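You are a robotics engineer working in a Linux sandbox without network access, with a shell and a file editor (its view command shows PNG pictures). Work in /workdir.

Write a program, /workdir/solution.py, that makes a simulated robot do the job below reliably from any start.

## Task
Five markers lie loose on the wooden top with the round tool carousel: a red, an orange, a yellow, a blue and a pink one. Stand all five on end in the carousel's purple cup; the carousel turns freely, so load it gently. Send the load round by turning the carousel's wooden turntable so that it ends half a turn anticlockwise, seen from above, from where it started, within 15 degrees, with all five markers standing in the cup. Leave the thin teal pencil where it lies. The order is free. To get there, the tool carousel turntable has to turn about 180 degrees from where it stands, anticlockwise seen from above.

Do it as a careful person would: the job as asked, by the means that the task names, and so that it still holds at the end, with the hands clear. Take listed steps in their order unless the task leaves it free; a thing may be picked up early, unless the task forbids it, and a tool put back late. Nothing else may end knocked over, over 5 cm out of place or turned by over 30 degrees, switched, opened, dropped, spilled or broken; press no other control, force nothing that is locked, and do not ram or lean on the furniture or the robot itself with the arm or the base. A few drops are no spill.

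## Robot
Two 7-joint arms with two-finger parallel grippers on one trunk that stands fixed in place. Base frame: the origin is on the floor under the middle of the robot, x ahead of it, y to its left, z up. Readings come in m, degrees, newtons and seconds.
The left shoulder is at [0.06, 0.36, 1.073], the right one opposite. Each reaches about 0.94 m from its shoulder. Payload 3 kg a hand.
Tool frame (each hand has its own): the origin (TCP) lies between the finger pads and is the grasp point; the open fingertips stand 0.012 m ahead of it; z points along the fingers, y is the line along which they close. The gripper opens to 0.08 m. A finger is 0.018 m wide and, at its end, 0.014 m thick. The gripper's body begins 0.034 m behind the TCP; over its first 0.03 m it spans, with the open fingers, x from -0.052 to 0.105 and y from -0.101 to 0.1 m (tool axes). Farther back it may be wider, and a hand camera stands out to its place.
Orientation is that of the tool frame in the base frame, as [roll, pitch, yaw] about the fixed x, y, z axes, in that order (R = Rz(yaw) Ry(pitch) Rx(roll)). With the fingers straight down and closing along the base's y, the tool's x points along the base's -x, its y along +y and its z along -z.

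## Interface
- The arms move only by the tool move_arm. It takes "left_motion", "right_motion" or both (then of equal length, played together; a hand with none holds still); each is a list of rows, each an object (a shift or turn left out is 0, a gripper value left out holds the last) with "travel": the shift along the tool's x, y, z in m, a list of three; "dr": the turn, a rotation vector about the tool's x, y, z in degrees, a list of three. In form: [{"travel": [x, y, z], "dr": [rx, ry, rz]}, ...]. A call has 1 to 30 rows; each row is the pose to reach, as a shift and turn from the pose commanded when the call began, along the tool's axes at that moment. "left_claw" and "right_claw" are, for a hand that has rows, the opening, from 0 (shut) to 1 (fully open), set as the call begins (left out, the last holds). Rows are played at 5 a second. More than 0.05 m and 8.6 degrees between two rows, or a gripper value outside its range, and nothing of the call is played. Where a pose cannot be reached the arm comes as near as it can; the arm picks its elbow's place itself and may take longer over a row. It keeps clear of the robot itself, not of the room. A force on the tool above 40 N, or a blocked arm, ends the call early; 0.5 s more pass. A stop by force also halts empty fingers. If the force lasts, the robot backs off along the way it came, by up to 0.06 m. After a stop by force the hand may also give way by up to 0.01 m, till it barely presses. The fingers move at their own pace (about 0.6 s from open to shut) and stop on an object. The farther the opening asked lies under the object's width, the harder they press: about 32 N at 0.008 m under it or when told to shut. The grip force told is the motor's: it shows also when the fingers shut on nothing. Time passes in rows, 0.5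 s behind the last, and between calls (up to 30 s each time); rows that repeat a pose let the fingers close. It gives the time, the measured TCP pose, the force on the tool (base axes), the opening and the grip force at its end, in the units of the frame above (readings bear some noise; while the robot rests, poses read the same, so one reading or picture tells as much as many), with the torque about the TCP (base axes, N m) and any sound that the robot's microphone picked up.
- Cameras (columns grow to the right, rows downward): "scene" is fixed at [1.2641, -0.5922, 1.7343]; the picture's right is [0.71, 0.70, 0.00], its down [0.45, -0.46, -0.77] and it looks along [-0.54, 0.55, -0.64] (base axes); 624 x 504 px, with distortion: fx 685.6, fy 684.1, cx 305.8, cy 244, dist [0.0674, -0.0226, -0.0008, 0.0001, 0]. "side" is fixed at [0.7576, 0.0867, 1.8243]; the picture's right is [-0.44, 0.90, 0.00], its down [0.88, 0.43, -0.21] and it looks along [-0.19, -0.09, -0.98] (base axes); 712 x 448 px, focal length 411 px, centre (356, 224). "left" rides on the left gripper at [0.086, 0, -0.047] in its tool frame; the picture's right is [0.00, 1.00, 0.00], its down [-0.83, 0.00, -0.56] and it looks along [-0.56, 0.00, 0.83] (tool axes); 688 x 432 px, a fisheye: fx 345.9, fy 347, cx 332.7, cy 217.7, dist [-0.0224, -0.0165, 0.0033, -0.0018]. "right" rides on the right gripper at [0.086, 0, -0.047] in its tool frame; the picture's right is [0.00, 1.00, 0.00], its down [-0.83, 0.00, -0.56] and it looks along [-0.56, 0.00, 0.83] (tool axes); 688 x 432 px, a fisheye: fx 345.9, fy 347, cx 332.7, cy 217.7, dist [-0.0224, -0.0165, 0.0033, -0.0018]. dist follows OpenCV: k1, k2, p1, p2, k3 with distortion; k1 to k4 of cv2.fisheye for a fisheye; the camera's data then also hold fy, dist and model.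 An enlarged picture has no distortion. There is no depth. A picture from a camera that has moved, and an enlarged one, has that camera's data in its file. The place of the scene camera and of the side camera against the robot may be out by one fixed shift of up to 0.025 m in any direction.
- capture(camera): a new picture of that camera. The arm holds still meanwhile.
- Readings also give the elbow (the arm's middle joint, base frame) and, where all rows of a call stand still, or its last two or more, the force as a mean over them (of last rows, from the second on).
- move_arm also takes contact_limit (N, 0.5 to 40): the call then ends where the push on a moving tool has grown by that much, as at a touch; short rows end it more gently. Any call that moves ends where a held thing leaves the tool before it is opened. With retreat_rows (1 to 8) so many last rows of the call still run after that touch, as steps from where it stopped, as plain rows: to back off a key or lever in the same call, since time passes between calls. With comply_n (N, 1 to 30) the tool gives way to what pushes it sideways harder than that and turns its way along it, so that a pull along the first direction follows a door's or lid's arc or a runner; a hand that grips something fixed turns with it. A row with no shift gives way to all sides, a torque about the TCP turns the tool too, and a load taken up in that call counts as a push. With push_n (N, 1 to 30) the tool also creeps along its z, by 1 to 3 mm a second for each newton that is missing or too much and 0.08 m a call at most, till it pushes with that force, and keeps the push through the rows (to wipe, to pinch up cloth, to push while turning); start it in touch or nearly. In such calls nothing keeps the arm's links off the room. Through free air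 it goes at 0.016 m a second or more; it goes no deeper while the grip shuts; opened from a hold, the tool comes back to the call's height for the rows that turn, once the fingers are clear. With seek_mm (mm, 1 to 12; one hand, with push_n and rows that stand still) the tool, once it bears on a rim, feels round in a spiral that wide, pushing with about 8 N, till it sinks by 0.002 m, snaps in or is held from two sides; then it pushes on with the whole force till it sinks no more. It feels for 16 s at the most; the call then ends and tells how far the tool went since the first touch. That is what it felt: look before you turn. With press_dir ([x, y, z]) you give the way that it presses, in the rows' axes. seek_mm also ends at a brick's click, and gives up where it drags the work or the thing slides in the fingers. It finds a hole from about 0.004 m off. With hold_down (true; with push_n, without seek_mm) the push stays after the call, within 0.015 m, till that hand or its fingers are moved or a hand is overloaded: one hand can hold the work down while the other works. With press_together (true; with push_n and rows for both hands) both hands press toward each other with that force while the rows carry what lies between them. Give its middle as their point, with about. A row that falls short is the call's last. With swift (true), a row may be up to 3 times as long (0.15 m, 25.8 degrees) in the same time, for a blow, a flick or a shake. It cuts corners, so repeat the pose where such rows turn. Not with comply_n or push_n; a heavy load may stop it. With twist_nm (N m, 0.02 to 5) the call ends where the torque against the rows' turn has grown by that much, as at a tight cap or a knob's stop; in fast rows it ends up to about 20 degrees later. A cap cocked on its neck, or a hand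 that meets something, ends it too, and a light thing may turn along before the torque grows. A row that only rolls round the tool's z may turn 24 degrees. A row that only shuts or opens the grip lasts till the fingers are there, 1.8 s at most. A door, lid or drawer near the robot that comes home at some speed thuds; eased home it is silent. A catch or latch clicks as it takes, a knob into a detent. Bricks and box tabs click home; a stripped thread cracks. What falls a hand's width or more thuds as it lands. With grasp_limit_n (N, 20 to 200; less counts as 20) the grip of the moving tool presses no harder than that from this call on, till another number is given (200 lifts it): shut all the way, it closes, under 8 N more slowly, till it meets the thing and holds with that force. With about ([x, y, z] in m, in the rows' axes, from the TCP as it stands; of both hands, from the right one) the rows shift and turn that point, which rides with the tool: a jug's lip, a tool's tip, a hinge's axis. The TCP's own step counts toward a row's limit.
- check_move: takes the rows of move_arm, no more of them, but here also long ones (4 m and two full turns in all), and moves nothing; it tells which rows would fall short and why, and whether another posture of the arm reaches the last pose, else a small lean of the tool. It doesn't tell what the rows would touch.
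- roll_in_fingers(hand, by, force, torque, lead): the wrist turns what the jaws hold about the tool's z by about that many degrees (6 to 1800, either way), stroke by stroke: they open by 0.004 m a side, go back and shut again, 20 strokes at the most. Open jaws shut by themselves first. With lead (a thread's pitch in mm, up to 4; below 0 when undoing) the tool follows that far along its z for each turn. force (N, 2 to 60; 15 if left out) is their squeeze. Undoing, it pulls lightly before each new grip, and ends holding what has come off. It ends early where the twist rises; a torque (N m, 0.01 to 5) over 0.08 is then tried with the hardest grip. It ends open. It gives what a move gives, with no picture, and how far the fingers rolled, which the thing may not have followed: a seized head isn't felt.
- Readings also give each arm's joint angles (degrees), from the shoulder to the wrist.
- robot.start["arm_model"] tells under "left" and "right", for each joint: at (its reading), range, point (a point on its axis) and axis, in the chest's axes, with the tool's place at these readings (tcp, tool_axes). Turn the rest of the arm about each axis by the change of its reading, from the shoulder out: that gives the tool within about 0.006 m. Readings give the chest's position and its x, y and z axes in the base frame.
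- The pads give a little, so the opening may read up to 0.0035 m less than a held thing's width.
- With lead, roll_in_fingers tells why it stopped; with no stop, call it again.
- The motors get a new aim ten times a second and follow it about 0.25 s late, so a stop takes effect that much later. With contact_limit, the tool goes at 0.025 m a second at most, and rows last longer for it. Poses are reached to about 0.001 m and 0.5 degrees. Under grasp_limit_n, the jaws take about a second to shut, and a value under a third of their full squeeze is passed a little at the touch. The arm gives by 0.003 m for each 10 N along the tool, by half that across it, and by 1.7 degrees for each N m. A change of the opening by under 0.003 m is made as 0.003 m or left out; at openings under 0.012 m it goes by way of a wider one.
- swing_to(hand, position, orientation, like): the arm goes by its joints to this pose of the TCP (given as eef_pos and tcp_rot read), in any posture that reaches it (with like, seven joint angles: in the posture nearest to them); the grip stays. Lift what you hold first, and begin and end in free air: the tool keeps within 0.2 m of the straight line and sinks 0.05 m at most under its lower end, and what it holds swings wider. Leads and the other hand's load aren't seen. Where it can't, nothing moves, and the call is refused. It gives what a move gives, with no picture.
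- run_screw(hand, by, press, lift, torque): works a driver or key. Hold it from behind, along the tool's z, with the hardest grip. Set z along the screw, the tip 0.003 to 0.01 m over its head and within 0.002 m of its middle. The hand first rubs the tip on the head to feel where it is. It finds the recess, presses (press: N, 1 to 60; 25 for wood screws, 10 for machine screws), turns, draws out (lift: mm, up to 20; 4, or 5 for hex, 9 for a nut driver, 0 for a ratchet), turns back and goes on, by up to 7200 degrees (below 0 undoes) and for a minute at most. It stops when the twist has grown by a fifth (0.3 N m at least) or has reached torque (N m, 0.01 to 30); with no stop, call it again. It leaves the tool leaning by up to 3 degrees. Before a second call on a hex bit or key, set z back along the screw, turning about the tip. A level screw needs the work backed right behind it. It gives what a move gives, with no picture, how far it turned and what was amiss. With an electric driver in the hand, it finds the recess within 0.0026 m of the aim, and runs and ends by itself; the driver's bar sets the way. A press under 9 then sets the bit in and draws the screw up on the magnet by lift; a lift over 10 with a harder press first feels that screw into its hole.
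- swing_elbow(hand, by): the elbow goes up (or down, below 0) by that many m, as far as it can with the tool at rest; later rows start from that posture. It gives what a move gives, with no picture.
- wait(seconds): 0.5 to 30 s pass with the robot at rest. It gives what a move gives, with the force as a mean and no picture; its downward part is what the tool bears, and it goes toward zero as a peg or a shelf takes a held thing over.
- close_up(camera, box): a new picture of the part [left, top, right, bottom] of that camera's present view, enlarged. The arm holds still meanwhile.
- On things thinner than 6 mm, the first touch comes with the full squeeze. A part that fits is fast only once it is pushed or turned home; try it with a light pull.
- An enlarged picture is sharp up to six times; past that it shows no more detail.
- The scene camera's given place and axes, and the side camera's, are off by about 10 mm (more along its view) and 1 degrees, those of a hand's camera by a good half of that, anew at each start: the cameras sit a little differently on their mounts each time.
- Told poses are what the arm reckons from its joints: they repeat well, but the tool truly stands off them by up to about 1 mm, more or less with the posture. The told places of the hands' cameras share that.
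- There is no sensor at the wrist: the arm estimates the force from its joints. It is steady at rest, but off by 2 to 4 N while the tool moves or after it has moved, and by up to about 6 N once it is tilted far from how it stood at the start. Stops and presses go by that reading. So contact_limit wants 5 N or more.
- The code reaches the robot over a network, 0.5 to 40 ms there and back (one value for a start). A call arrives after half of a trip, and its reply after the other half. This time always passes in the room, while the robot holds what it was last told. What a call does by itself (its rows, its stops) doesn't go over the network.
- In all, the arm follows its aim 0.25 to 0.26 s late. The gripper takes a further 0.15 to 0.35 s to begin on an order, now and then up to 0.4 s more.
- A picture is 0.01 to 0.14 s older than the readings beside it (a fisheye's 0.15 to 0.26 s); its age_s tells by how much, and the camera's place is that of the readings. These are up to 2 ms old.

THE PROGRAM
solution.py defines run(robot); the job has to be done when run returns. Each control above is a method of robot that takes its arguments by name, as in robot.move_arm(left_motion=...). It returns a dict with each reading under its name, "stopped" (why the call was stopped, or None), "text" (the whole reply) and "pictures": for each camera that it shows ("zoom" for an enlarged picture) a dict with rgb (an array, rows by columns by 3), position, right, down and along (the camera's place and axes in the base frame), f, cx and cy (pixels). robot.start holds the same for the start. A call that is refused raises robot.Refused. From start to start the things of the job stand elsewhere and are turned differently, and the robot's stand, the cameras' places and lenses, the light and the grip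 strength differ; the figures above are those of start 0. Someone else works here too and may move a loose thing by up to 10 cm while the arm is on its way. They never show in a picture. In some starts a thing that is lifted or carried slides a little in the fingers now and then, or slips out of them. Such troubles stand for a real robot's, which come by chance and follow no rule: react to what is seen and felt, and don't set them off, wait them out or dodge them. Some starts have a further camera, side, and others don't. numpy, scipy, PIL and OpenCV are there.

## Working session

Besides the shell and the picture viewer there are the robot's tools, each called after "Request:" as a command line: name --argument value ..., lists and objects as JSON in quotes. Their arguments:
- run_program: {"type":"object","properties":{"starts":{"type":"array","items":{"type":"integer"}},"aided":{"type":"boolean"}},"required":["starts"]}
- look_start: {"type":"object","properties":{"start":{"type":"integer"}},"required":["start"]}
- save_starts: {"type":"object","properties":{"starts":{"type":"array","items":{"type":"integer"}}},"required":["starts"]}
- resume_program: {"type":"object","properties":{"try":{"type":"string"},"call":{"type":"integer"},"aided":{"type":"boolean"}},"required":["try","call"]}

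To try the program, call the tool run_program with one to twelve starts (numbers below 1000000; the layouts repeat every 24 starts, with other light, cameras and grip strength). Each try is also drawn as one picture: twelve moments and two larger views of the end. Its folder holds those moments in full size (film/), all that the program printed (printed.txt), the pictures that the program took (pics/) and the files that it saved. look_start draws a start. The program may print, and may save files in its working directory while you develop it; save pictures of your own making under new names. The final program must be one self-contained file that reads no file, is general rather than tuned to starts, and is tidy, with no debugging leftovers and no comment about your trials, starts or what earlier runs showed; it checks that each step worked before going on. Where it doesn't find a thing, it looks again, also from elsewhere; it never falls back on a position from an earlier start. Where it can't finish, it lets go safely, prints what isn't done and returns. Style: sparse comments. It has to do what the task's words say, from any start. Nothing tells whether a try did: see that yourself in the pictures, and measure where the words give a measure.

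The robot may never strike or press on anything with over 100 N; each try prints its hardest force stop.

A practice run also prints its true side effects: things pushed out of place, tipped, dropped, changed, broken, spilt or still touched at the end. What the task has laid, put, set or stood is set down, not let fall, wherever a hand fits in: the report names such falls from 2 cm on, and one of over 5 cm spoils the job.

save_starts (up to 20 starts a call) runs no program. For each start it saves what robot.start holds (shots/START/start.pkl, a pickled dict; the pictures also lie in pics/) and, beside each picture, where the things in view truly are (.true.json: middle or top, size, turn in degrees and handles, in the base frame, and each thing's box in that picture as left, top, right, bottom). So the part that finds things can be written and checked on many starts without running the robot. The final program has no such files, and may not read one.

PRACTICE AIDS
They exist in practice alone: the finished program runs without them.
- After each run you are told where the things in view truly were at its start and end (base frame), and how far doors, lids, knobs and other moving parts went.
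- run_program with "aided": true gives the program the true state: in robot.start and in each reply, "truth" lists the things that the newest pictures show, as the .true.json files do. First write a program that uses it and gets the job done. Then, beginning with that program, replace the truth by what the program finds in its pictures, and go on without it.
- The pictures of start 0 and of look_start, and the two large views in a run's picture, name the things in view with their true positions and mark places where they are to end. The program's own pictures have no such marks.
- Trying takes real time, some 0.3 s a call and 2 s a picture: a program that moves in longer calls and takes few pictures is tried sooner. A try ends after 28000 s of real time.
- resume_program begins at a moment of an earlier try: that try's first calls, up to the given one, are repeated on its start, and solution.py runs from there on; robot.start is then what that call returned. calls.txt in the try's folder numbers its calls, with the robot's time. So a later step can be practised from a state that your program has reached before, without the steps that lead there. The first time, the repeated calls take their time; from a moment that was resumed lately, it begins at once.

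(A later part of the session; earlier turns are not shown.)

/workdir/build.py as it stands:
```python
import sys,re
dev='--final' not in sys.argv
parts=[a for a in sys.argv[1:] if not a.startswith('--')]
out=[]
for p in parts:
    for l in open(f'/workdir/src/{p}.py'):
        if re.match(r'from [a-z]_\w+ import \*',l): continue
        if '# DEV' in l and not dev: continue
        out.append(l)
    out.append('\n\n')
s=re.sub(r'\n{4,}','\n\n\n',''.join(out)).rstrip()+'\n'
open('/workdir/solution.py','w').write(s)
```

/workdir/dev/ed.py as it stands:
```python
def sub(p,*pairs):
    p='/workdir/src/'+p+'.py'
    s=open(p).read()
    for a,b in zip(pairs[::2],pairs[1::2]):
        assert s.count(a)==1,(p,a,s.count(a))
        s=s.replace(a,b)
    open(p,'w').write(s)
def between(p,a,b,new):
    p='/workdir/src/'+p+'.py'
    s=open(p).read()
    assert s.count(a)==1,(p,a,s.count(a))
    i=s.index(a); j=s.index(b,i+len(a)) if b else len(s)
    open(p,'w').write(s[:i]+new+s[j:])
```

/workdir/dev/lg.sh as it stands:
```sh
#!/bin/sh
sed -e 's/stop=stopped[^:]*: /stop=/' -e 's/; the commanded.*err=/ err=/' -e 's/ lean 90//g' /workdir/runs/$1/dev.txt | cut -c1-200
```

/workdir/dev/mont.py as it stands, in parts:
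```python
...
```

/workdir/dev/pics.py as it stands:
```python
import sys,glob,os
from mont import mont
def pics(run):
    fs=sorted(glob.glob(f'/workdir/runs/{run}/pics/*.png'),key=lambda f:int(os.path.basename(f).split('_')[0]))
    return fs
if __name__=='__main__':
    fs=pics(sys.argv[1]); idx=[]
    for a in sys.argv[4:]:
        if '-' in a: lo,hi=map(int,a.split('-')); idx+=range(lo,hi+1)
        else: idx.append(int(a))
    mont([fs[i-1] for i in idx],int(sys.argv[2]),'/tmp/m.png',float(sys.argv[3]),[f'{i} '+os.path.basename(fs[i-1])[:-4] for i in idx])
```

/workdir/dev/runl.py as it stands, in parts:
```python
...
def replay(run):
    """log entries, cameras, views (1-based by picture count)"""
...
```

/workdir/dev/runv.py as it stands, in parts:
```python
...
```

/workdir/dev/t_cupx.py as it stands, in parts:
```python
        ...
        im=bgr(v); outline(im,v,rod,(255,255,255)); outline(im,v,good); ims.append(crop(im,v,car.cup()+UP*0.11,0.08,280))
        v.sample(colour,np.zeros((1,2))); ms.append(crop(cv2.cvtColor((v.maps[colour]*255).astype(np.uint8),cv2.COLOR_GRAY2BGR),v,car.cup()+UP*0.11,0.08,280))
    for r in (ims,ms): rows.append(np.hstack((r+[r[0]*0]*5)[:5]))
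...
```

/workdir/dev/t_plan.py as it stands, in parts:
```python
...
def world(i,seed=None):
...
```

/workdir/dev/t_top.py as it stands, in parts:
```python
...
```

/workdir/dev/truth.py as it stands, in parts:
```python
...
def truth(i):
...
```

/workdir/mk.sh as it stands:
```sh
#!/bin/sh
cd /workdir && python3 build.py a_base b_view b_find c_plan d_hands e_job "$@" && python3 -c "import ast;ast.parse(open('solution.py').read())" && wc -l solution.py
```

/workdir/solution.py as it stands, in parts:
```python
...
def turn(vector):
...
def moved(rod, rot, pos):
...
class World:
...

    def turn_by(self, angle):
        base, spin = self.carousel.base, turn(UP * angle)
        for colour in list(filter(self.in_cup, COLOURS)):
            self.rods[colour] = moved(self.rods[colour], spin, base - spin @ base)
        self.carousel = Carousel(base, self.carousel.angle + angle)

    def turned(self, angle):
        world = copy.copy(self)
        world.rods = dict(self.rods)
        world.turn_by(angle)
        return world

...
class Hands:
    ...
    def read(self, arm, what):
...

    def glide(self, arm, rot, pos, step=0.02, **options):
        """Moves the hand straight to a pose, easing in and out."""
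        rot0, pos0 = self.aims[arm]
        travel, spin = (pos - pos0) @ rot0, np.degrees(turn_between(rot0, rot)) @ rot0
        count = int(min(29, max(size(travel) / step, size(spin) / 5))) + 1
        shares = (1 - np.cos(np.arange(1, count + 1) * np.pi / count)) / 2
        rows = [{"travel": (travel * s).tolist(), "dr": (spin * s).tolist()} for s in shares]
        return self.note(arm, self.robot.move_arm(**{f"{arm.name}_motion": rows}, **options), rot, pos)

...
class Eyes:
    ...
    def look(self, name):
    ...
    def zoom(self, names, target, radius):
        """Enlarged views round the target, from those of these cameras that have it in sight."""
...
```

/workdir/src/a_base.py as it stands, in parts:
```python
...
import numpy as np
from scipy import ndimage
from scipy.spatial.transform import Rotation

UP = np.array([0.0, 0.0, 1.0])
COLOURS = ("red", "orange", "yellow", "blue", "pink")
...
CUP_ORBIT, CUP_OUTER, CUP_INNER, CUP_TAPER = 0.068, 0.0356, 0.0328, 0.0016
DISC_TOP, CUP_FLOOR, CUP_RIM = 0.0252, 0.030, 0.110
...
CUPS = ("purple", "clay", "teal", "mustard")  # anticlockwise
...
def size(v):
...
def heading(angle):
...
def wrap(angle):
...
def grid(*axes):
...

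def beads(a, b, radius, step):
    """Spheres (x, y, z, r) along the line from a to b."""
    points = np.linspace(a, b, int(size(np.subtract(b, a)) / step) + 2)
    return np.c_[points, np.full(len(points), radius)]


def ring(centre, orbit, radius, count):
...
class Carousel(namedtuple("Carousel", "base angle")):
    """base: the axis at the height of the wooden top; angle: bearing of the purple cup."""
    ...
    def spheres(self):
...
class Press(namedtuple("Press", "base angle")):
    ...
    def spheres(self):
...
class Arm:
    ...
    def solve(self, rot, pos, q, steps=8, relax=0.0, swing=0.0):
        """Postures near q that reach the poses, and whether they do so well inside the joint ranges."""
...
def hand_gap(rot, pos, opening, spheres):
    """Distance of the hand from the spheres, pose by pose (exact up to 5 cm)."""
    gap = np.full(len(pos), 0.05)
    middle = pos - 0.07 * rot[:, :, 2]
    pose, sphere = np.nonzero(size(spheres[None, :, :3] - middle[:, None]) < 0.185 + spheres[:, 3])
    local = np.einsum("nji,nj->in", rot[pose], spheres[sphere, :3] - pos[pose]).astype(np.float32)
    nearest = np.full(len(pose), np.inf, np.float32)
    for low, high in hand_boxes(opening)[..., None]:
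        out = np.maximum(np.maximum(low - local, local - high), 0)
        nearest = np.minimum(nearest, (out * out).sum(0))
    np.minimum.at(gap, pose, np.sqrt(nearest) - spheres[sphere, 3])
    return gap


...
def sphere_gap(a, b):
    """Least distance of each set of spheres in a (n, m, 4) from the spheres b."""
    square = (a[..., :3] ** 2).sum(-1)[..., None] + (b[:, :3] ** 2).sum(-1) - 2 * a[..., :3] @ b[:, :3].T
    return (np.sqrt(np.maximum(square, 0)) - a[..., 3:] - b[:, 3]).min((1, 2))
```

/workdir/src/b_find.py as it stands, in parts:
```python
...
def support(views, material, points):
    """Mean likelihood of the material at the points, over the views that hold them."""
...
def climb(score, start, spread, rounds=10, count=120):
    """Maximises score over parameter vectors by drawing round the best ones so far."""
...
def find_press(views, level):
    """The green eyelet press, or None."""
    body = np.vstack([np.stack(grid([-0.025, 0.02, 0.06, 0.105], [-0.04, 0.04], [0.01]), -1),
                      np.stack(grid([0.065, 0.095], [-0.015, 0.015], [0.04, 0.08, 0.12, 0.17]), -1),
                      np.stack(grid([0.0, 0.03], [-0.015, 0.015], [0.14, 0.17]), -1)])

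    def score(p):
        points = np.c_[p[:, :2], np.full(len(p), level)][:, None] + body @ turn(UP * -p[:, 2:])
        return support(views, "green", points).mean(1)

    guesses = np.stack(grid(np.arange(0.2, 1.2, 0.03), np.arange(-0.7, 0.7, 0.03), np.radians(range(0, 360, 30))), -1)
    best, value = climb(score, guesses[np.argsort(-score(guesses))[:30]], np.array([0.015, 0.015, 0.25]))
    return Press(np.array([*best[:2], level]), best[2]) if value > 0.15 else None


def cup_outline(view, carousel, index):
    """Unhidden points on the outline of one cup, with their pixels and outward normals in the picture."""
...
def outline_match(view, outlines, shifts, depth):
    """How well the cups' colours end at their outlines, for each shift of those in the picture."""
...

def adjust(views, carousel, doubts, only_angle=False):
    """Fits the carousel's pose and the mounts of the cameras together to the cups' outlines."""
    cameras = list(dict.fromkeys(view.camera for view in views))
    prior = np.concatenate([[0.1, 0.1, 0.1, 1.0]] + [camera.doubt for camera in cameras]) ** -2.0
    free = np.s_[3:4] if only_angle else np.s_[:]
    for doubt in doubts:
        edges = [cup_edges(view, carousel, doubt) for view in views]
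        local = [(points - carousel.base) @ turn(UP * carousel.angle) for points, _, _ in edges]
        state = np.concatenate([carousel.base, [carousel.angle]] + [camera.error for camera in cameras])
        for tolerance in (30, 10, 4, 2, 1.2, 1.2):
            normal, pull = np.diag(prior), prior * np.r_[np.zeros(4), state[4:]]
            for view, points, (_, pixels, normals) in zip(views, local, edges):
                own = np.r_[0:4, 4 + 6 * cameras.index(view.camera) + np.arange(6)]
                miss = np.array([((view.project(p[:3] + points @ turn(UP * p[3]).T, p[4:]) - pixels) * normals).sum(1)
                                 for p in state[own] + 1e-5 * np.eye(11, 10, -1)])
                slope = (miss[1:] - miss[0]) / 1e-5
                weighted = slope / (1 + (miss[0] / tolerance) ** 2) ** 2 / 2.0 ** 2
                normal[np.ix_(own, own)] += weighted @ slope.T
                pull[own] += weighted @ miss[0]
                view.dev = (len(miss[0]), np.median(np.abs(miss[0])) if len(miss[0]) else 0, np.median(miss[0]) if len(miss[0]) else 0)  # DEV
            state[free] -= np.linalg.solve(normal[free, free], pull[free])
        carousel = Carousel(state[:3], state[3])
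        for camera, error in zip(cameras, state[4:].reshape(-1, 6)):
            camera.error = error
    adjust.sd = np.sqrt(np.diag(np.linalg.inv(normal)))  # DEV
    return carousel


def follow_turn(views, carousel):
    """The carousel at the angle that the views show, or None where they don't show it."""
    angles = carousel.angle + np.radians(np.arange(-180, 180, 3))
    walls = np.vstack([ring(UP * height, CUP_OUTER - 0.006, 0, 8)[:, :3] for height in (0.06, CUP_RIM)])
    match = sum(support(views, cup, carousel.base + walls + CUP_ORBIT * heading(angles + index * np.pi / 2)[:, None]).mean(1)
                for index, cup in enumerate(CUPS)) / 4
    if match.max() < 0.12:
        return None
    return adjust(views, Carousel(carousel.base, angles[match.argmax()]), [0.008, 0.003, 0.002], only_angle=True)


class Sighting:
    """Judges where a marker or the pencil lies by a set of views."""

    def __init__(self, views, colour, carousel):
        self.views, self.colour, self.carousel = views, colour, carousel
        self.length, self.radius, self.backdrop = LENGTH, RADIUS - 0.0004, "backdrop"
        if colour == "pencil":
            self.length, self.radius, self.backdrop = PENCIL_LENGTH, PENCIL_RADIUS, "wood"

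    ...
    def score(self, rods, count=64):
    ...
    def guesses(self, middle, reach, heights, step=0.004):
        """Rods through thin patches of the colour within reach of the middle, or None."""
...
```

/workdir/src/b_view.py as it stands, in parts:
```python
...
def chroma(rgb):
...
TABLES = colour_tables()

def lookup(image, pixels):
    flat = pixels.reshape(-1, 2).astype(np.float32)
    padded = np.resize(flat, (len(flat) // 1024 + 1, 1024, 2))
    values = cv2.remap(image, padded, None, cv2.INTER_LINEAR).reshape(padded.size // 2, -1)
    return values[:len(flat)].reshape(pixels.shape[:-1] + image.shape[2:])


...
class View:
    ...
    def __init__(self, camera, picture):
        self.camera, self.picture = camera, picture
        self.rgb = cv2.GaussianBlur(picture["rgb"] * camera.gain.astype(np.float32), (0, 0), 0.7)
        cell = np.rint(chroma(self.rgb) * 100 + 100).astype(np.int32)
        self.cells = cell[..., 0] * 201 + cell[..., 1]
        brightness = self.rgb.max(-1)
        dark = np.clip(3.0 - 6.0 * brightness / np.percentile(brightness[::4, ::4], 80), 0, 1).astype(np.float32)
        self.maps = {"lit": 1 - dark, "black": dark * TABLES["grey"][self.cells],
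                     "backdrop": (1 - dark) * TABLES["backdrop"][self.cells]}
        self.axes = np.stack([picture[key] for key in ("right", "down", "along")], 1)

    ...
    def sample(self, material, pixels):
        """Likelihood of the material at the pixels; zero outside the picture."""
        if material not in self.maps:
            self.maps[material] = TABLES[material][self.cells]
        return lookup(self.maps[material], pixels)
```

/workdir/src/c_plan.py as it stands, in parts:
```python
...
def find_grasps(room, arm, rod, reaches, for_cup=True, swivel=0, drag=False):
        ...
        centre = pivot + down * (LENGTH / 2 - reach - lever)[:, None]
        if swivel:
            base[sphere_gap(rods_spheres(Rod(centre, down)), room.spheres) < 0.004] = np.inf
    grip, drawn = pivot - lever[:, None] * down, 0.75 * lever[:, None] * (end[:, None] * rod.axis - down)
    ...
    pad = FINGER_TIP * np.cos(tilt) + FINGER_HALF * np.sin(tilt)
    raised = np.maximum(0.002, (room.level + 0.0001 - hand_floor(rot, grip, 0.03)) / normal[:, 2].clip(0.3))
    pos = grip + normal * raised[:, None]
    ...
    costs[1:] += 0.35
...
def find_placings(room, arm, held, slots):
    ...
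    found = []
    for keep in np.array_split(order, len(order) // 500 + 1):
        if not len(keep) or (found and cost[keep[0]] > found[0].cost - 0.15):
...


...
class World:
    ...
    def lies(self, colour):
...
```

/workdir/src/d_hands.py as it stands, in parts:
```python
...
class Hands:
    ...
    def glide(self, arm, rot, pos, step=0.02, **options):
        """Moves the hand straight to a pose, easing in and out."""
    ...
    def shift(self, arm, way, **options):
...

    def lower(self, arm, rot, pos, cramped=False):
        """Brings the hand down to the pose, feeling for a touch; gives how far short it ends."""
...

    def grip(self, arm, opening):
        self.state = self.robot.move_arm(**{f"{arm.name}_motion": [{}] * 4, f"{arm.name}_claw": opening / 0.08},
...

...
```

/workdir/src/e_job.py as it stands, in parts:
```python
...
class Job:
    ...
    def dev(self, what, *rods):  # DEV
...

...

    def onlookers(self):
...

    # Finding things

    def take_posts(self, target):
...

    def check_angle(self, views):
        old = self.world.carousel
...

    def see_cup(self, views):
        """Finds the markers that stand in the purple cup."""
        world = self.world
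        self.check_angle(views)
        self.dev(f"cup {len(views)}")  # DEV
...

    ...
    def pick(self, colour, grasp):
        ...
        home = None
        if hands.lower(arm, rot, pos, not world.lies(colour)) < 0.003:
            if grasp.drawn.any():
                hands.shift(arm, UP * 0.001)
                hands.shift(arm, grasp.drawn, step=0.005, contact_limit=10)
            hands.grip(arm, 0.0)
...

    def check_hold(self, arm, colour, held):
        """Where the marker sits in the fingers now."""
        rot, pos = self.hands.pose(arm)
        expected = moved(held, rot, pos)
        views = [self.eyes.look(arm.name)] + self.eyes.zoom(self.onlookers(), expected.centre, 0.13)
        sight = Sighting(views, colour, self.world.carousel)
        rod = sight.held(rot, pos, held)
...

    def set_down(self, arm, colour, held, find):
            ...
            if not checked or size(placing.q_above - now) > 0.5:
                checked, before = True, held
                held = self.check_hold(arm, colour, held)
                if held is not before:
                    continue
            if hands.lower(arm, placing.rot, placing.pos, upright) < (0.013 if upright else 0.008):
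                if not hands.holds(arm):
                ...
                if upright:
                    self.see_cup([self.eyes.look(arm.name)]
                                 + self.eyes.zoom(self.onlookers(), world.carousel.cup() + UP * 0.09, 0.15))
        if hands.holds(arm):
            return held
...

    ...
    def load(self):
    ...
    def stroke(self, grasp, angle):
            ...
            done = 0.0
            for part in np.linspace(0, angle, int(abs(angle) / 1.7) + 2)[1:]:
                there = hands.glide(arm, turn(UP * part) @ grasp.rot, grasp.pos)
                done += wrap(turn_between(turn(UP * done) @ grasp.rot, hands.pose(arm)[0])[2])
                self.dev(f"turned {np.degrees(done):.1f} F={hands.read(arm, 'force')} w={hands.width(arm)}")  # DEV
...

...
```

```bash
cd /workdir/dev && export OMP_NUM_THREADS=1 OPENBLAS_NUM_THREADS=1 && python3 - <<'EOF'
from ed import *
sub('a_base','from scipy import ndimage\n','from scipy import ndimage\nfrom scipy.spatial.distance import cdist\n',
'''    gap = np.full(len(pos), 0.05)
    middle = pos - 0.07 * rot[:, :, 2]
    pose, sphere = np.nonzero(size(spheres[None, :, :3] - middle[:, None]) < 0.185 + spheres[:, 3])
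''','''    if len(pos) > 400:
        return np.concatenate([hand_gap(*part, opening, spheres) for part in zip(batches(rot, 300), batches(pos, 300))])
    gap = np.full(len(pos), 0.05)
    pose, sphere = np.nonzero(cdist(pos - 0.07 * rot[:, :, 2], spheres[:, :3]) < 0.185 + spheres[:, 3])
''',
'''    square = (a[..., :3] ** 2).sum(-1)[..., None] + (b[:, :3] ** 2).sum(-1) - 2 * a[..., :3] @ b[:, :3].T
    return (np.sqrt(np.maximum(square, 0)) - a[..., 3:] - b[:, 3]).min((1, 2))
''','''    gaps = [(cdist(part[:, :3], b[:, :3]) - b[:, 3]).min(1) - part[:, 3] for part in batches(a.reshape(-1, 4), 1000)]
    return np.concatenate(gaps).reshape(a.shape[:2]).min(1)
''',
'''def beads(a, b''','''def batches(array, count):
    return np.array_split(array, len(array) // count + 1)


def beads(a, b''')
sub('c_plan','np.array_split(order, len(order) // 500 + 1)','batches(order, 500)')
sub('b_find','''    best, value = climb(score, guesses[np.argsort(-score(guesses))[:30]], np.array([0.015, 0.015, 0.25]))
''','''    values = np.concatenate([score(part) for part in batches(guesses, 2000)])
    best, value = climb(score, guesses[np.argsort(-values)[:30]], np.array([0.015, 0.015, 0.25]))
''')
between('b_view','''        self.rgb = cv2.GaussianBlur(''','''        self.axes = np.stack''','''        rgb = cv2.GaussianBlur(picture["rgb"] * camera.gain.astype(np.float32), (0, 0), 0.7)
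        cell = np.rint(chroma(rgb) * 100 + 100).astype(np.uint16)
        self.rgb, self.cells = (100 * rgb).astype(np.uint16), cell[..., 0] * 201 + cell[..., 1]
        brightness = rgb.max(-1)
        lit = np.clip(6 * brightness / np.percentile(brightness[::4, ::4], 80) - 2, 0, 1)
        self.maps = {"lit": as_bytes(lit), "black": as_bytes((1 - lit) * TABLES["grey"][self.cells]),
                     "backdrop": as_bytes(lit * TABLES["backdrop"][self.cells])}
''')
sub('b_view','''            self.maps[material] = TABLES[material][self.cells]
        return lookup(self.maps[material], pixels)''','''            self.maps[material] = as_bytes(TABLES[material])[self.cells]
        return lookup(self.maps[material], pixels) / np.float32(255)''',
'''def lookup(image, pixels):''','''def as_bytes(shares):
    return np.rint(255 * shares).astype(np.uint8)


def lookup(image, pixels):''')
EOF
sed -i 's/(v.maps\[colour\]\*255).astype(np.uint8)/v.maps[colour]/' t_cupx.py
python3 t_mem.py 022_start2; python3 t_top.py '022_start2*'; python3 t_plan.py 2 11
```

```text
base 87
views          kept     77 peak     88 rss 173 t 1.0
[(432, 688), (432, 688), (503, 624), (448, 712)]
spot           kept     14 peak     45 rss 198 t 0.8
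adjust         kept     10 peak     12 rss 198 t 2.4
press          kept      5 peak     16 rss 204 t 1.1
red            kept      4 peak     19 rss 213 t 2.9
orange         kept      4 peak     17 rss 214 t 2.4
yellow         kept      4 peak     22 rss 218 t 3.3
blue           kept      4 peak     22 rss 222 t 3.3
pink           kept      4 peak     20 rss 227 t 3.1
pencil         kept      8 peak     17 rss 238 t 2.4
follow_turn    kept      3 peak      4 rss 238 t 0.8
standing       kept      0 peak     19 rss 235 t 1.0
guess3d        kept      0 peak     30 rss 241 t 1.0
effort         kept      0 peak     10 rss 242 t 21.8
next           kept      0 peak      7 rss 243 t 16.0
spots          kept      0 peak      7 rss 243 t 0.5
grasps         kept      0 peak      5 rss 243 t 0.4
grasps up      kept      0 peak     11 rss 243 t 0.7
layings        kept      0 peak      1 rss 243 t 0.1
stroke         kept      0 peak      5 rss 243 t 1.6
looks          kept      0 peak      8 rss 243 t 1.0
265
022_start2 ['red 1 1.7', 'ora 1 1.6', 'yel 1 1.1', 'blu 1 2.8', 'pin 2 17.5', 'pen 0 17.0'] 9.2
022_start20 ['red 0 2.0', 'ora 2 1.4', 'yel 1 1.1', 'blu 1 1.9', 'pin 1 22.8', 'pen 3 28.7'] 9.6
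022_start21 ['red 7 1.1', 'ora 7 0.8', 'yel 8 0.8', 'blu 8 2.1', 'pin 7 5.2', 'pen 8 4.0'] 6.2
022_start23 ['red 1 1.0', 'ora 2 1.0', 'yel 2 0.8', 'blu 0 1.2', 'pin 3 13.8', 'pen 1 11.1'] 10.3
2 23s re:rB9 0.9/0.1@46 r3 [or:rA18DS80 0.2/1.6 r1] or:rB45 0.1/0.7@334 r2 bl:lA9 0.9/0.5@118 r5 [ye:lB45DS80 1.5/1.6 r1] ye:lB45 0.3/0.8@262 r5 pi:lA9 1.1/0.2@190 r3
11 14s bl:rB45 0.0/1.1@234 r3 or:lB45 0.1/1.8@162 r1 re:lB36 0.2/1.9@74 r5 ye:lB36 0.2/3.2@78 r3 [pi:rB0 0.0/0.2 r1] pi:lB45 0.1/2.1@122 r3
```

```bash
cd /workdir && ./mk.sh; sh dev/lg.sh 023_start107 | grep -B7 -A8 'missed' | cut -c1-190; grep '!! grip' runs/023_start107/dev.txt | cut -c150-; python3 dev/pics.py 023_start107 3 0.7 65-67
```

```text
1702 solution.py
[230 54] place 0.7 [-18. -15. 101.] of 92 
[234 58] hold moved 3.6 [[42, 58, 31, 21], [26, 11, 26, 10]] w=0.0122 
[249 63] cup 5 
[249 63] == pink right A0 direct=False open=0.032 drag=0.00 cost=1.3 
[270 65] hover 2.8 
   !! grip stopped in row 1 (right hand): the force on the tool passed its limit at 40 N (the readings are from after the stop); the commanded pose is now the measured one 0.0235
[275 65] grip w=0.0235 N=0.0 F=[-0.4, 0.4, -0.7] z=1.9 
[275 65] !! missed w=0.0235 
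[279 66] == pink right A12 direct=False open=0.032 drag=0.00 cost=1.2 
[287 67] hover 0.7 
[293 67] grip w=0.0122 N=15.8 F=[-2.3, 0.7, 4.0] z=2.0 
[294 67] place 0.2 [-151. -169.    5.] of 13 
[300 71] hold moved 1.8 [[72, 57, 8, 44], [2, 1, 6, 0]] w=0.0119 
[307 72] == pink left B45 direct=True open=0.032 drag=0.00 cost=0.3 
[322 74] hover 5.6 
[328 74] grip w=0.0122 N=20.6 F=[-1.7, 2.3, 6.1] z=2.0 
s now the measured one 0.0235
```

View /tmp/m.png

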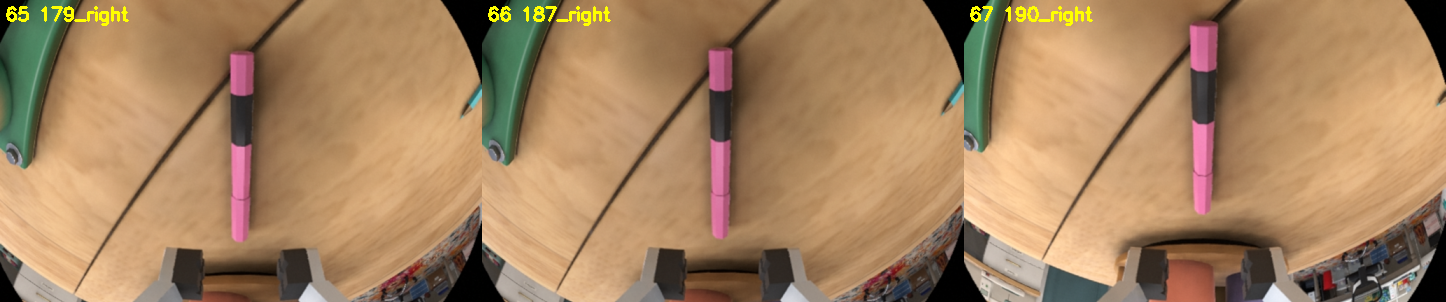

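```bash
cd /workdir && python3 - <<'EOF'
import sys; sys.path.insert(0,'/workdir/dev')
from ed import *
between('d_hands','    def lower(self','    def grip(self','''    def lower(self, arm, rot, pos, onto_top):
        """Brings the hand down to the pose, feeling for a touch, and eases off; gives how far short it came."""
        if onto_top and not self.glide(arm, rot, pos + UP * 0.016):
            return np.inf
        there = self.glide(arm, rot, pos - UP * 0.0017 * onto_top, step=0.002 if onto_top else 0.01, contact_limit=8)
        reached = self.pose(arm)[1]
        if onto_top or not there:
            self.glide(arm, self.aims[arm][0], reached + UP * 0.0007)
        return size(reached - pos)

''')
sub('c_plan','room.level + 0.0001 - hand_floor','room.level + 0.0005 - hand_floor')
sub('e_job','hands.lower(arm, rot, pos, not world.lies(colour)) < 0.003','hands.lower(arm, rot, pos, world.lies(colour)) < 0.004',
'''                hands.shift(arm, UP * 0.001)
''','''                hands.shift(arm, UP * 0.0007)
''','hands.lower(arm, placing.rot, placing.pos, upright)','hands.lower(arm, placing.rot, placing.pos, not upright)')
EOF
sh dev/lg.sh 023_start106 | grep -B3 -A3 'no route' | cut -c1-150;  sh dev/lg.sh 023_start103 | grep -B3 -A3 'blocked' | cut -c1-150; sh dev/lg.sh 023_start108 | grep -B4 -A9 '!! r' | cut -c1-150
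```

```text
[113 23] place 0.1 [  9.  21. 101.] of 54 
[121 27] hold moved 5.1 [[65, 11, 46, 67], [4, 8, 18, 2]] w=0.0115 
[121 27] place 0.0 [  9.  21. 101.] of 55 
[135 28] !! no route 
[147 32] cup 5 
[147 32]   blue shifted 25 
[147 32] == orange left B45 direct=True open=0.032 drag=0.00 cost=0.1 
--
[166 33] place 0.8 [ 23.   1. 101.] of 41 
[173 37] hold moved 6.3 [[59, 3, 43, 71], [9, 14, 20, 8]] w=0.0103 
[173 37] place 0.8 [ 23.   1. 101.] of 43 
[186 38] !! no route 
[197 42] cup 5 
[197 42]   orange shifted 29 
[197 42] == red right B45 direct=True open=0.032 drag=0.00 cost=0.2 
[143 38] cup 5 
[143 38] == red right A9 direct=True open=0.032 drag=0.00 cost=1.3 
[159 39] hover 6.3 
[159 39] !! blocked 
[159 39] == red right B9 direct=True open=0.022 drag=0.00 cost=1.8 
[169 40] hover 1.8 
[175 40] grip w=0.0122 N=18.0 F=[0.6, 0.3, 2.5] z=0.6 
[275 65] grip w=0.0122 N=21.8 F=[1.5, -0.5, 0.7] z=0.5 
[277 65] place 1.6 [ 23.  -1. 101.] of 14 
[283 69] hold moved 4.9 [[67, 4, 46, 63], [3, 4, 23, 3]] w=0.0122 
[283 69] place 1.6 [ 23.  -1. 101.] of 16 
   !! r t=291.1 stop=the force on the tool changed by as much as was asked err=[ 0.5  0.4 28.9] 0.2 F=[1.7, 0.3, 1.3] w=0.0122
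[294 73] angle 5.7 
[294 73] cup 4 
[294 73] place 1.1 [-17.  15. 101.] of 21 
[298 77] hold moved 4.3 [[67, 42, 23, 63], [2, 8, 36, 6]] w=0.0122 
[298 77] place 1.1 [-17.  15. 101.] of 21 
[316 82] cup 5 
[316 82]   red shifted 72 
[316 82]   orange shifted 71 
[316 82] == stroke right 176 of 176 z=[-0. -0. -1.] 
```

```bash
cd /workdir/dev && export OMP_NUM_THREADS=1 OPENBLAS_NUM_THREADS=1 && grep -l -E '!! [a-z]+ (moved|gone)' ../runs/0[12]*/dev.txt | tr '\n' ' '; cat > t_mv.py <<'EOF'
import sys,glob
from runl import *
for run in sorted(r.split('/')[-1] for p in sys.argv[1:] for r in glob.glob('/workdir/runs/'+p)):
    s=int(run.split('start')[1])%24
    log=pickle.load(open(f'/workdir/runs/{run}/log.pkl','rb'))
    car,rods,press,pencil=truth(s)
    e=[x for x in log if x[1].startswith('==')][0]
    d={c:round(1000*size(e[2][c][0]-rods[c].centre)) for c in COLOURS if c in e[2]}
    if max(d.values())>7 or len(d)<5: print(run,d)
EOF
python3 t_mv.py '011*' '015*' '02[123]*'; grep -h -E 'hold moved [0-9][0-9]' ../runs/0[12]*/dev.txt | cut -c1-40 | tr '\n' ';'; for d in ../runs/02[123]*; do awk '/== stroke/{n=0} /shifted [4-9][0-9]/{n++} END{printf "%d ", n}' $d/dev.txt; done
```

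```text
../runs/010_start3/dev.txt ../runs/011_start2/dev.txt ../runs/015_start2/dev.txt ../runs/015_start7/dev.txt [334 100] hold moved 21.1 [[35, 74, 11, ;[150 39] hold moved 16.6 [[14, 16, 21, 4;[90 23] hold moved 10.4 [[69, 73, 65, 47;[320 78] hold moved 12.2 [[60, 59, 22, 7;[120 33] hold moved 34.9 [[33, 9, 57, 68;[129 33] hold moved 35.1 [[21, 0, 56, 67;0 0 0 1 0 0 3 0 0 3 2 0 0 0 0 1 0 0 0 0 2 0 0 0 1 0 
```

```bash
cd /workdir && for r in 010_start3 015_start2 015_start7; do echo "-- $r"; sh dev/lg.sh $r | grep -E -B4 -A1 '!! [a-z]+ (moved|gone)' | cut -c1-130 | head -24; done
```

```text
-- 010_start3
[123 38]   orange in cup True [89, 89, 0, 72, 0] moved 33  err [-3, -13, -4] lean 20
[123 38] == yellow right A26 direct=False open=0.080 drag=0.06 cost=4.6 
[133 39] hover 2.8  err [2, 2, -1]
   !! r t=138.6 stop=the force on the tool changed by as much as was asked err=[-21.5  33.1   1. ] 0.2 F=[2.2, 0.3, -0.7] w=0.08
[140 40] !! yellow moved 22 [0.47] [0.15]  err [0, 3, -1]
[140 40] == yellow right B45 direct=False open=0.080 drag=0.04 cost=4.5 
-- 015_start2
[325 72] == yellow left B45 direct=False open=0.080 drag=0.03 cost=6.2 
[342 73] hover 2.3  err [1, 1, 0]
[351 73] grip w=0.0 F=[-2.2, 1.1, 14.0] z=10.8 
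[351 73] !! missed w=0.0 
[356 74] !! yellow moved 95 [0.37] [-0.22]  err [1, 2, 0]
[356 74] == yellow left A0 direct=True open=0.032 drag=0.00 cost=2.2 
-- 015_start7
[44 18] == pink right B9 direct=True open=0.032 drag=0.00 cost=1.1 
[68 19] hover 4.8  err [0, -2, -1]
[74 19] grip w=0.0118 F=[0.2, -0.6, 3.5] z=0.7 
   !! r t=74.9 stop=the held thing left the tool err=[-0.2  0.4  0.4] 0.1 F=[0.2, -1.5, -0.8] w=0.0
[77 20] !! pink moved 37 [0.69] [-0.36]  err [0, -2, -1]
[77 20] == red right A18 direct=True open=0.032 drag=0.00 cost=1.2 
```

```bash
cd /workdir/dev && export OMP_NUM_THREADS=1 OPENBLAS_NUM_THREADS=1 && python3 - <<'EOF'
from ed import *
sub('b_find','def adjust(views, carousel, doubts, only_angle=False):','def adjust(views, carousel, doubts, free=slice(None)):',
'''    """Fits the carousel's pose and the mounts of the cameras together to the cups' outlines."""''',
'''    """Fits x, y, z and angle of the carousel and the mounts of the cameras, as far as free, to the cups' outlines."""''',
'''    free = np.s_[3:4] if only_angle else np.s_[:]
''','','np.linalg.solve(normal[free, free], pull[free])','np.linalg.solve(normal[free][:, free], pull[free])')
between('b_find','def follow_turn(','class Sighting','''def follow_carousel(views, old):
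    """The carousel as the views show it now, turned or even moved, or None where they don't show it."""
    walls = np.vstack([ring(UP * height, CUP_OUTER - 0.006, 0, 8)[:, :3] for height in (0.06, CUP_RIM)])

    def match(p):
        points = old.base + p[:, None] * [1, 1, 0] + walls
        return sum(support(views, cup, points + CUP_ORBIT * heading(old.angle + p[:, 2:] + index * np.pi / 2)).mean(1)
                   for index, cup in enumerate(CUPS)) / 4

    def fit(p, doubts, free):
        found = adjust(views, Carousel(old.base + p * [1, 1, 0], old.angle + wrap(p[2])), doubts, free)
        outlines = [[cup_outline(view, found, index) for index in range(4)] for view in views]
        return found, sum(outline_match(view, lines, np.zeros((1, 2)), 1.5)[0] for view, lines in zip(views, outlines))

    turns = np.radians(np.arange(-180, 180, 3))[:, None] * UP
    poses = np.stack(grid(*[np.linspace(-0.11, 0.11, 11)] * 2, turns[::6, 2]), -1)
    best, value = climb(match, poses[np.argsort(-match(poses))[:10]], np.array([0.012, 0.012, 0.15]), 6)
    if value < 0.12:
        return None
    turned, turned_fit = fit(turns[match(turns).argmax()], [0.008, 0.003, 0.002], [3])
    shifted, shifted_fit = fit(best, [0.02, 0.008, 0.003], [0, 1, 3])
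    follow_carousel.dev = (value, turned, turned_fit, shifted, shifted_fit)  # DEV
    return shifted if size(shifted.base - old.base) > 0.003 and shifted_fit > 1.15 * turned_fit + 10 else turned


''')
EOF
cat > t_car.py <<'EOF'
import sys,glob
from runl import *
rng=np.random.default_rng(0); A={'cup':[],'hold':[]};B={'cup':[],'hold':[]}
for run in sorted(r.split('/')[-1] for p in sys.argv[1:] for r in glob.glob('/workdir/runs/'+p)):
    log,cams,view=replay(run); last=''
    for k,e in enumerate(log):
        if e[1].startswith('=='): last=e[1]
        if e[1].startswith('cup'): kind,n='cup',int(e[1].split()[1])
        elif e[1].startswith('hold') and 'direct=True' in last: kind,n='hold',e[5]-log[k-1][5]
        else: continue
        count=e[5]; car=Carousel(*e[3]); views=[view(i) for i in range(count-n+1,count+1)]
        t0=time.process_time(); new=follow_carousel(views,car); dt=time.process_time()-t0
        if not new: print(run,count,kind,'none'); continue
        v,tu,tf,sh,sf=follow_carousel.dev
        A[kind].append((1000*size(sh.base-car.base),np.degrees(abs(new.angle-car.angle)),sf/tf,tf,v))
        if new is sh or abs(new.angle-car.angle)>0.035: print(run,count,kind,'alarm',np.array(A[kind][-1]).round(2).tolist())
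        d=rng.uniform(0.005,0.1); off=Carousel(car.base+d*heading(rng.uniform(0,7)),car.angle+rng.normal()*0.2)
        new=follow_carousel(views,off); err=1000*size(new.cup()-car.cup()) if new else 999; B[kind].append(err)
        if err>5: print(run,count,kind,'miss',round(1000*d),round(err),[round(float(x),2) for x in follow_carousel.dev[::2]])
for k in A: print(k,len(A[k]),np.percentile(A[k],[0,50,95,100],axis=0).round(2).tolist(),np.percentile(B[k],[50,90]),dt)
EOF
(python3 t_car.py '021*' '023_start10[67]' > /tmp/a.txt) & python3 t_car.py '022*'; wait; cat /tmp/a.txt
```

```text
cup 51 [[0.15, 0.0, 1.0, 210.27, 0.45], [0.96, 0.01, 1.06, 379.28, 0.58], [1.41, 0.03, 1.12, 452.7, 0.66], [1.64, 0.03, 1.16, 465.93, 0.69]] [1.  1.5] 0.6830346280000015
hold 40 [[0.15, 0.0, 0.98, 64.85, 0.27], [0.79, 0.18, 1.02, 164.39, 0.49], [1.22, 0.58, 1.12, 262.69, 0.6], [1.24, 0.64, 1.12, 315.07, 0.63]] [0.7 1. ] 0.6830346280000015
cup 48 [[0.16, 0.0, 0.99, 290.62, 0.47], [0.87, 0.01, 1.03, 370.99, 0.57], [1.3, 0.09, 1.1, 449.12, 0.65], [2.31, 0.24, 1.25, 484.89, 0.67]] [0.8 1.1] 0.6870686520000078
hold 40 [[0.29, 0.01, 0.96, 78.27, 0.3], [0.68, 0.29, 1.02, 175.21, 0.49], [1.22, 0.74, 1.08, 240.13, 0.58], [1.84, 1.18, 1.34, 281.2, 0.59]] [0.8 1.3] 0.6870686520000078
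```

```bash
cd /workdir/dev && export OMP_NUM_THREADS=1 OPENBLAS_NUM_THREADS=1 && python3 - <<'EOF'
from ed import *
between('b_find','''    def fit(p, doubts, free):''','class Sighting','''    shifts = np.linspace(-0.11, 0.11, 11)
    poses = np.stack(grid(shifts, shifts, np.radians(range(-180, 180, 18))), -1)
    best, value = climb(match, poses[np.argsort(-match(poses))[:10]], np.array([0.012, 0.012, 0.15]), 6)
    if value < 0.15:
        return None
    new = Carousel(old.base + best * [1, 1, 0], old.angle + wrap(best[2]))
    new = adjust(views, new, [0.02, 0.008, 0.003], free=[0, 1, 3])
    if size(new.base - old.base) > 0.003:
        return new
    return adjust(views, Carousel(old.base, new.angle), [0.002], free=[3])


''')
between('c_plan','    def turn_by(self, angle):','    def turned(self','''    def move_carousel(self, new):
        spin = turn(UP * (new.angle - self.carousel.angle))
        for colour in list(filter(self.in_cup, COLOURS)):
            self.rods[colour] = moved(self.rods[colour], spin, new.base - spin @ self.carousel.base)
        self.carousel = new

    def turn_by(self, angle):
        self.move_carousel(Carousel(self.carousel.base, self.carousel.angle + angle))

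''')
between('e_job','    def check_angle(self, views):','    def see_cup(','''    def check_carousel(self, views, slack=0.0):
        """Takes over the carousel's pose from the views; tells whether its cup has moved by more than the slack."""
        old = self.world.carousel
        new = follow_carousel(views, old)
        if not new or size(new.cup() - old.cup()) > 0.002: self.dev(f"angle {new and np.degrees(new.angle - old.angle).round(1)} shift {new and round(1000 * size(new.base - old.base))}")  # DEV
        if new is None or size(new.cup() - old.cup()) <= slack:
            return False
        self.world.move_carousel(new)
        return True

''')
s=open('/workdir/src/e_job.py').read().replace('self.check_angle(','self.check_carousel('); open('/workdir/src/e_job.py','w').write(s)
sub('e_job','''    def check_hold(self, arm, colour, held):
        """Where the marker sits in the fingers now."""
''','''    def check_hold(self, arm, colour, held, views):
        """Where the marker sits in the fingers now."""
''','''        views = [self.eyes.look(arm.name)] + self.eyes.zoom(self.onlookers(), expected.centre, 0.13)
''','','''                checked, before = True, held
                held = self.check_hold(arm, colour, held)
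                if held is not before:
                    continue
''','''                views = self.close_views(arm, placing.rod.centre + 0.8 * placing.way)
                checked, before, held = True, held, self.check_hold(arm, colour, held, views)
                if upright and self.check_carousel(views, 0.003) or held is not before:
                    continue
''','''                    self.see_cup([self.eyes.look(arm.name)]
                                 + self.eyes.zoom(self.onlookers(), world.carousel.cup() + UP * 0.09, 0.15))
''','''                    self.see_cup(self.close_views(arm, world.carousel.cup() + UP * 0.09))
''','''self.check_carousel([self.eyes.look(grasp.arm.name)] + self.eyes.zoom(self.onlookers(), world.carousel.base + UP * 0.07, 0.16))''',
'''self.check_carousel(self.close_views(grasp.arm, world.carousel.base + UP * 0.07))''',
'''    # Finding things
''','''    def close_views(self, arm, target):
        return [self.eyes.look(arm.name)] + self.eyes.zoom(self.onlookers(), target, 0.16)

    # Finding things
''','''            for part in np.linspace(0, angle, int(abs(angle) / 1.7) + 2)[1:]:
                there = hands.glide(arm, turn(UP * part) @ grasp.rot, grasp.pos)
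''','''            for part in np.linspace(0, angle, int(abs(angle) / 1.1) + 2)[1:]:
                there = hands.glide(arm, turn(UP * part) @ grasp.rot, grasp.pos, degrees=2)
''')
sub('d_hands','step=0.02, **options):','step=0.02, degrees=5, **options):','size(spin) / 5','size(spin) / degrees')
EOF
cd .. && ./mk.sh && rm -rf runs/00* runs/01[0234689]* runs/017* runs/020* && grep -n "check_angle\|follow_turn" solution.py
```

```text
1718 solution.py
```

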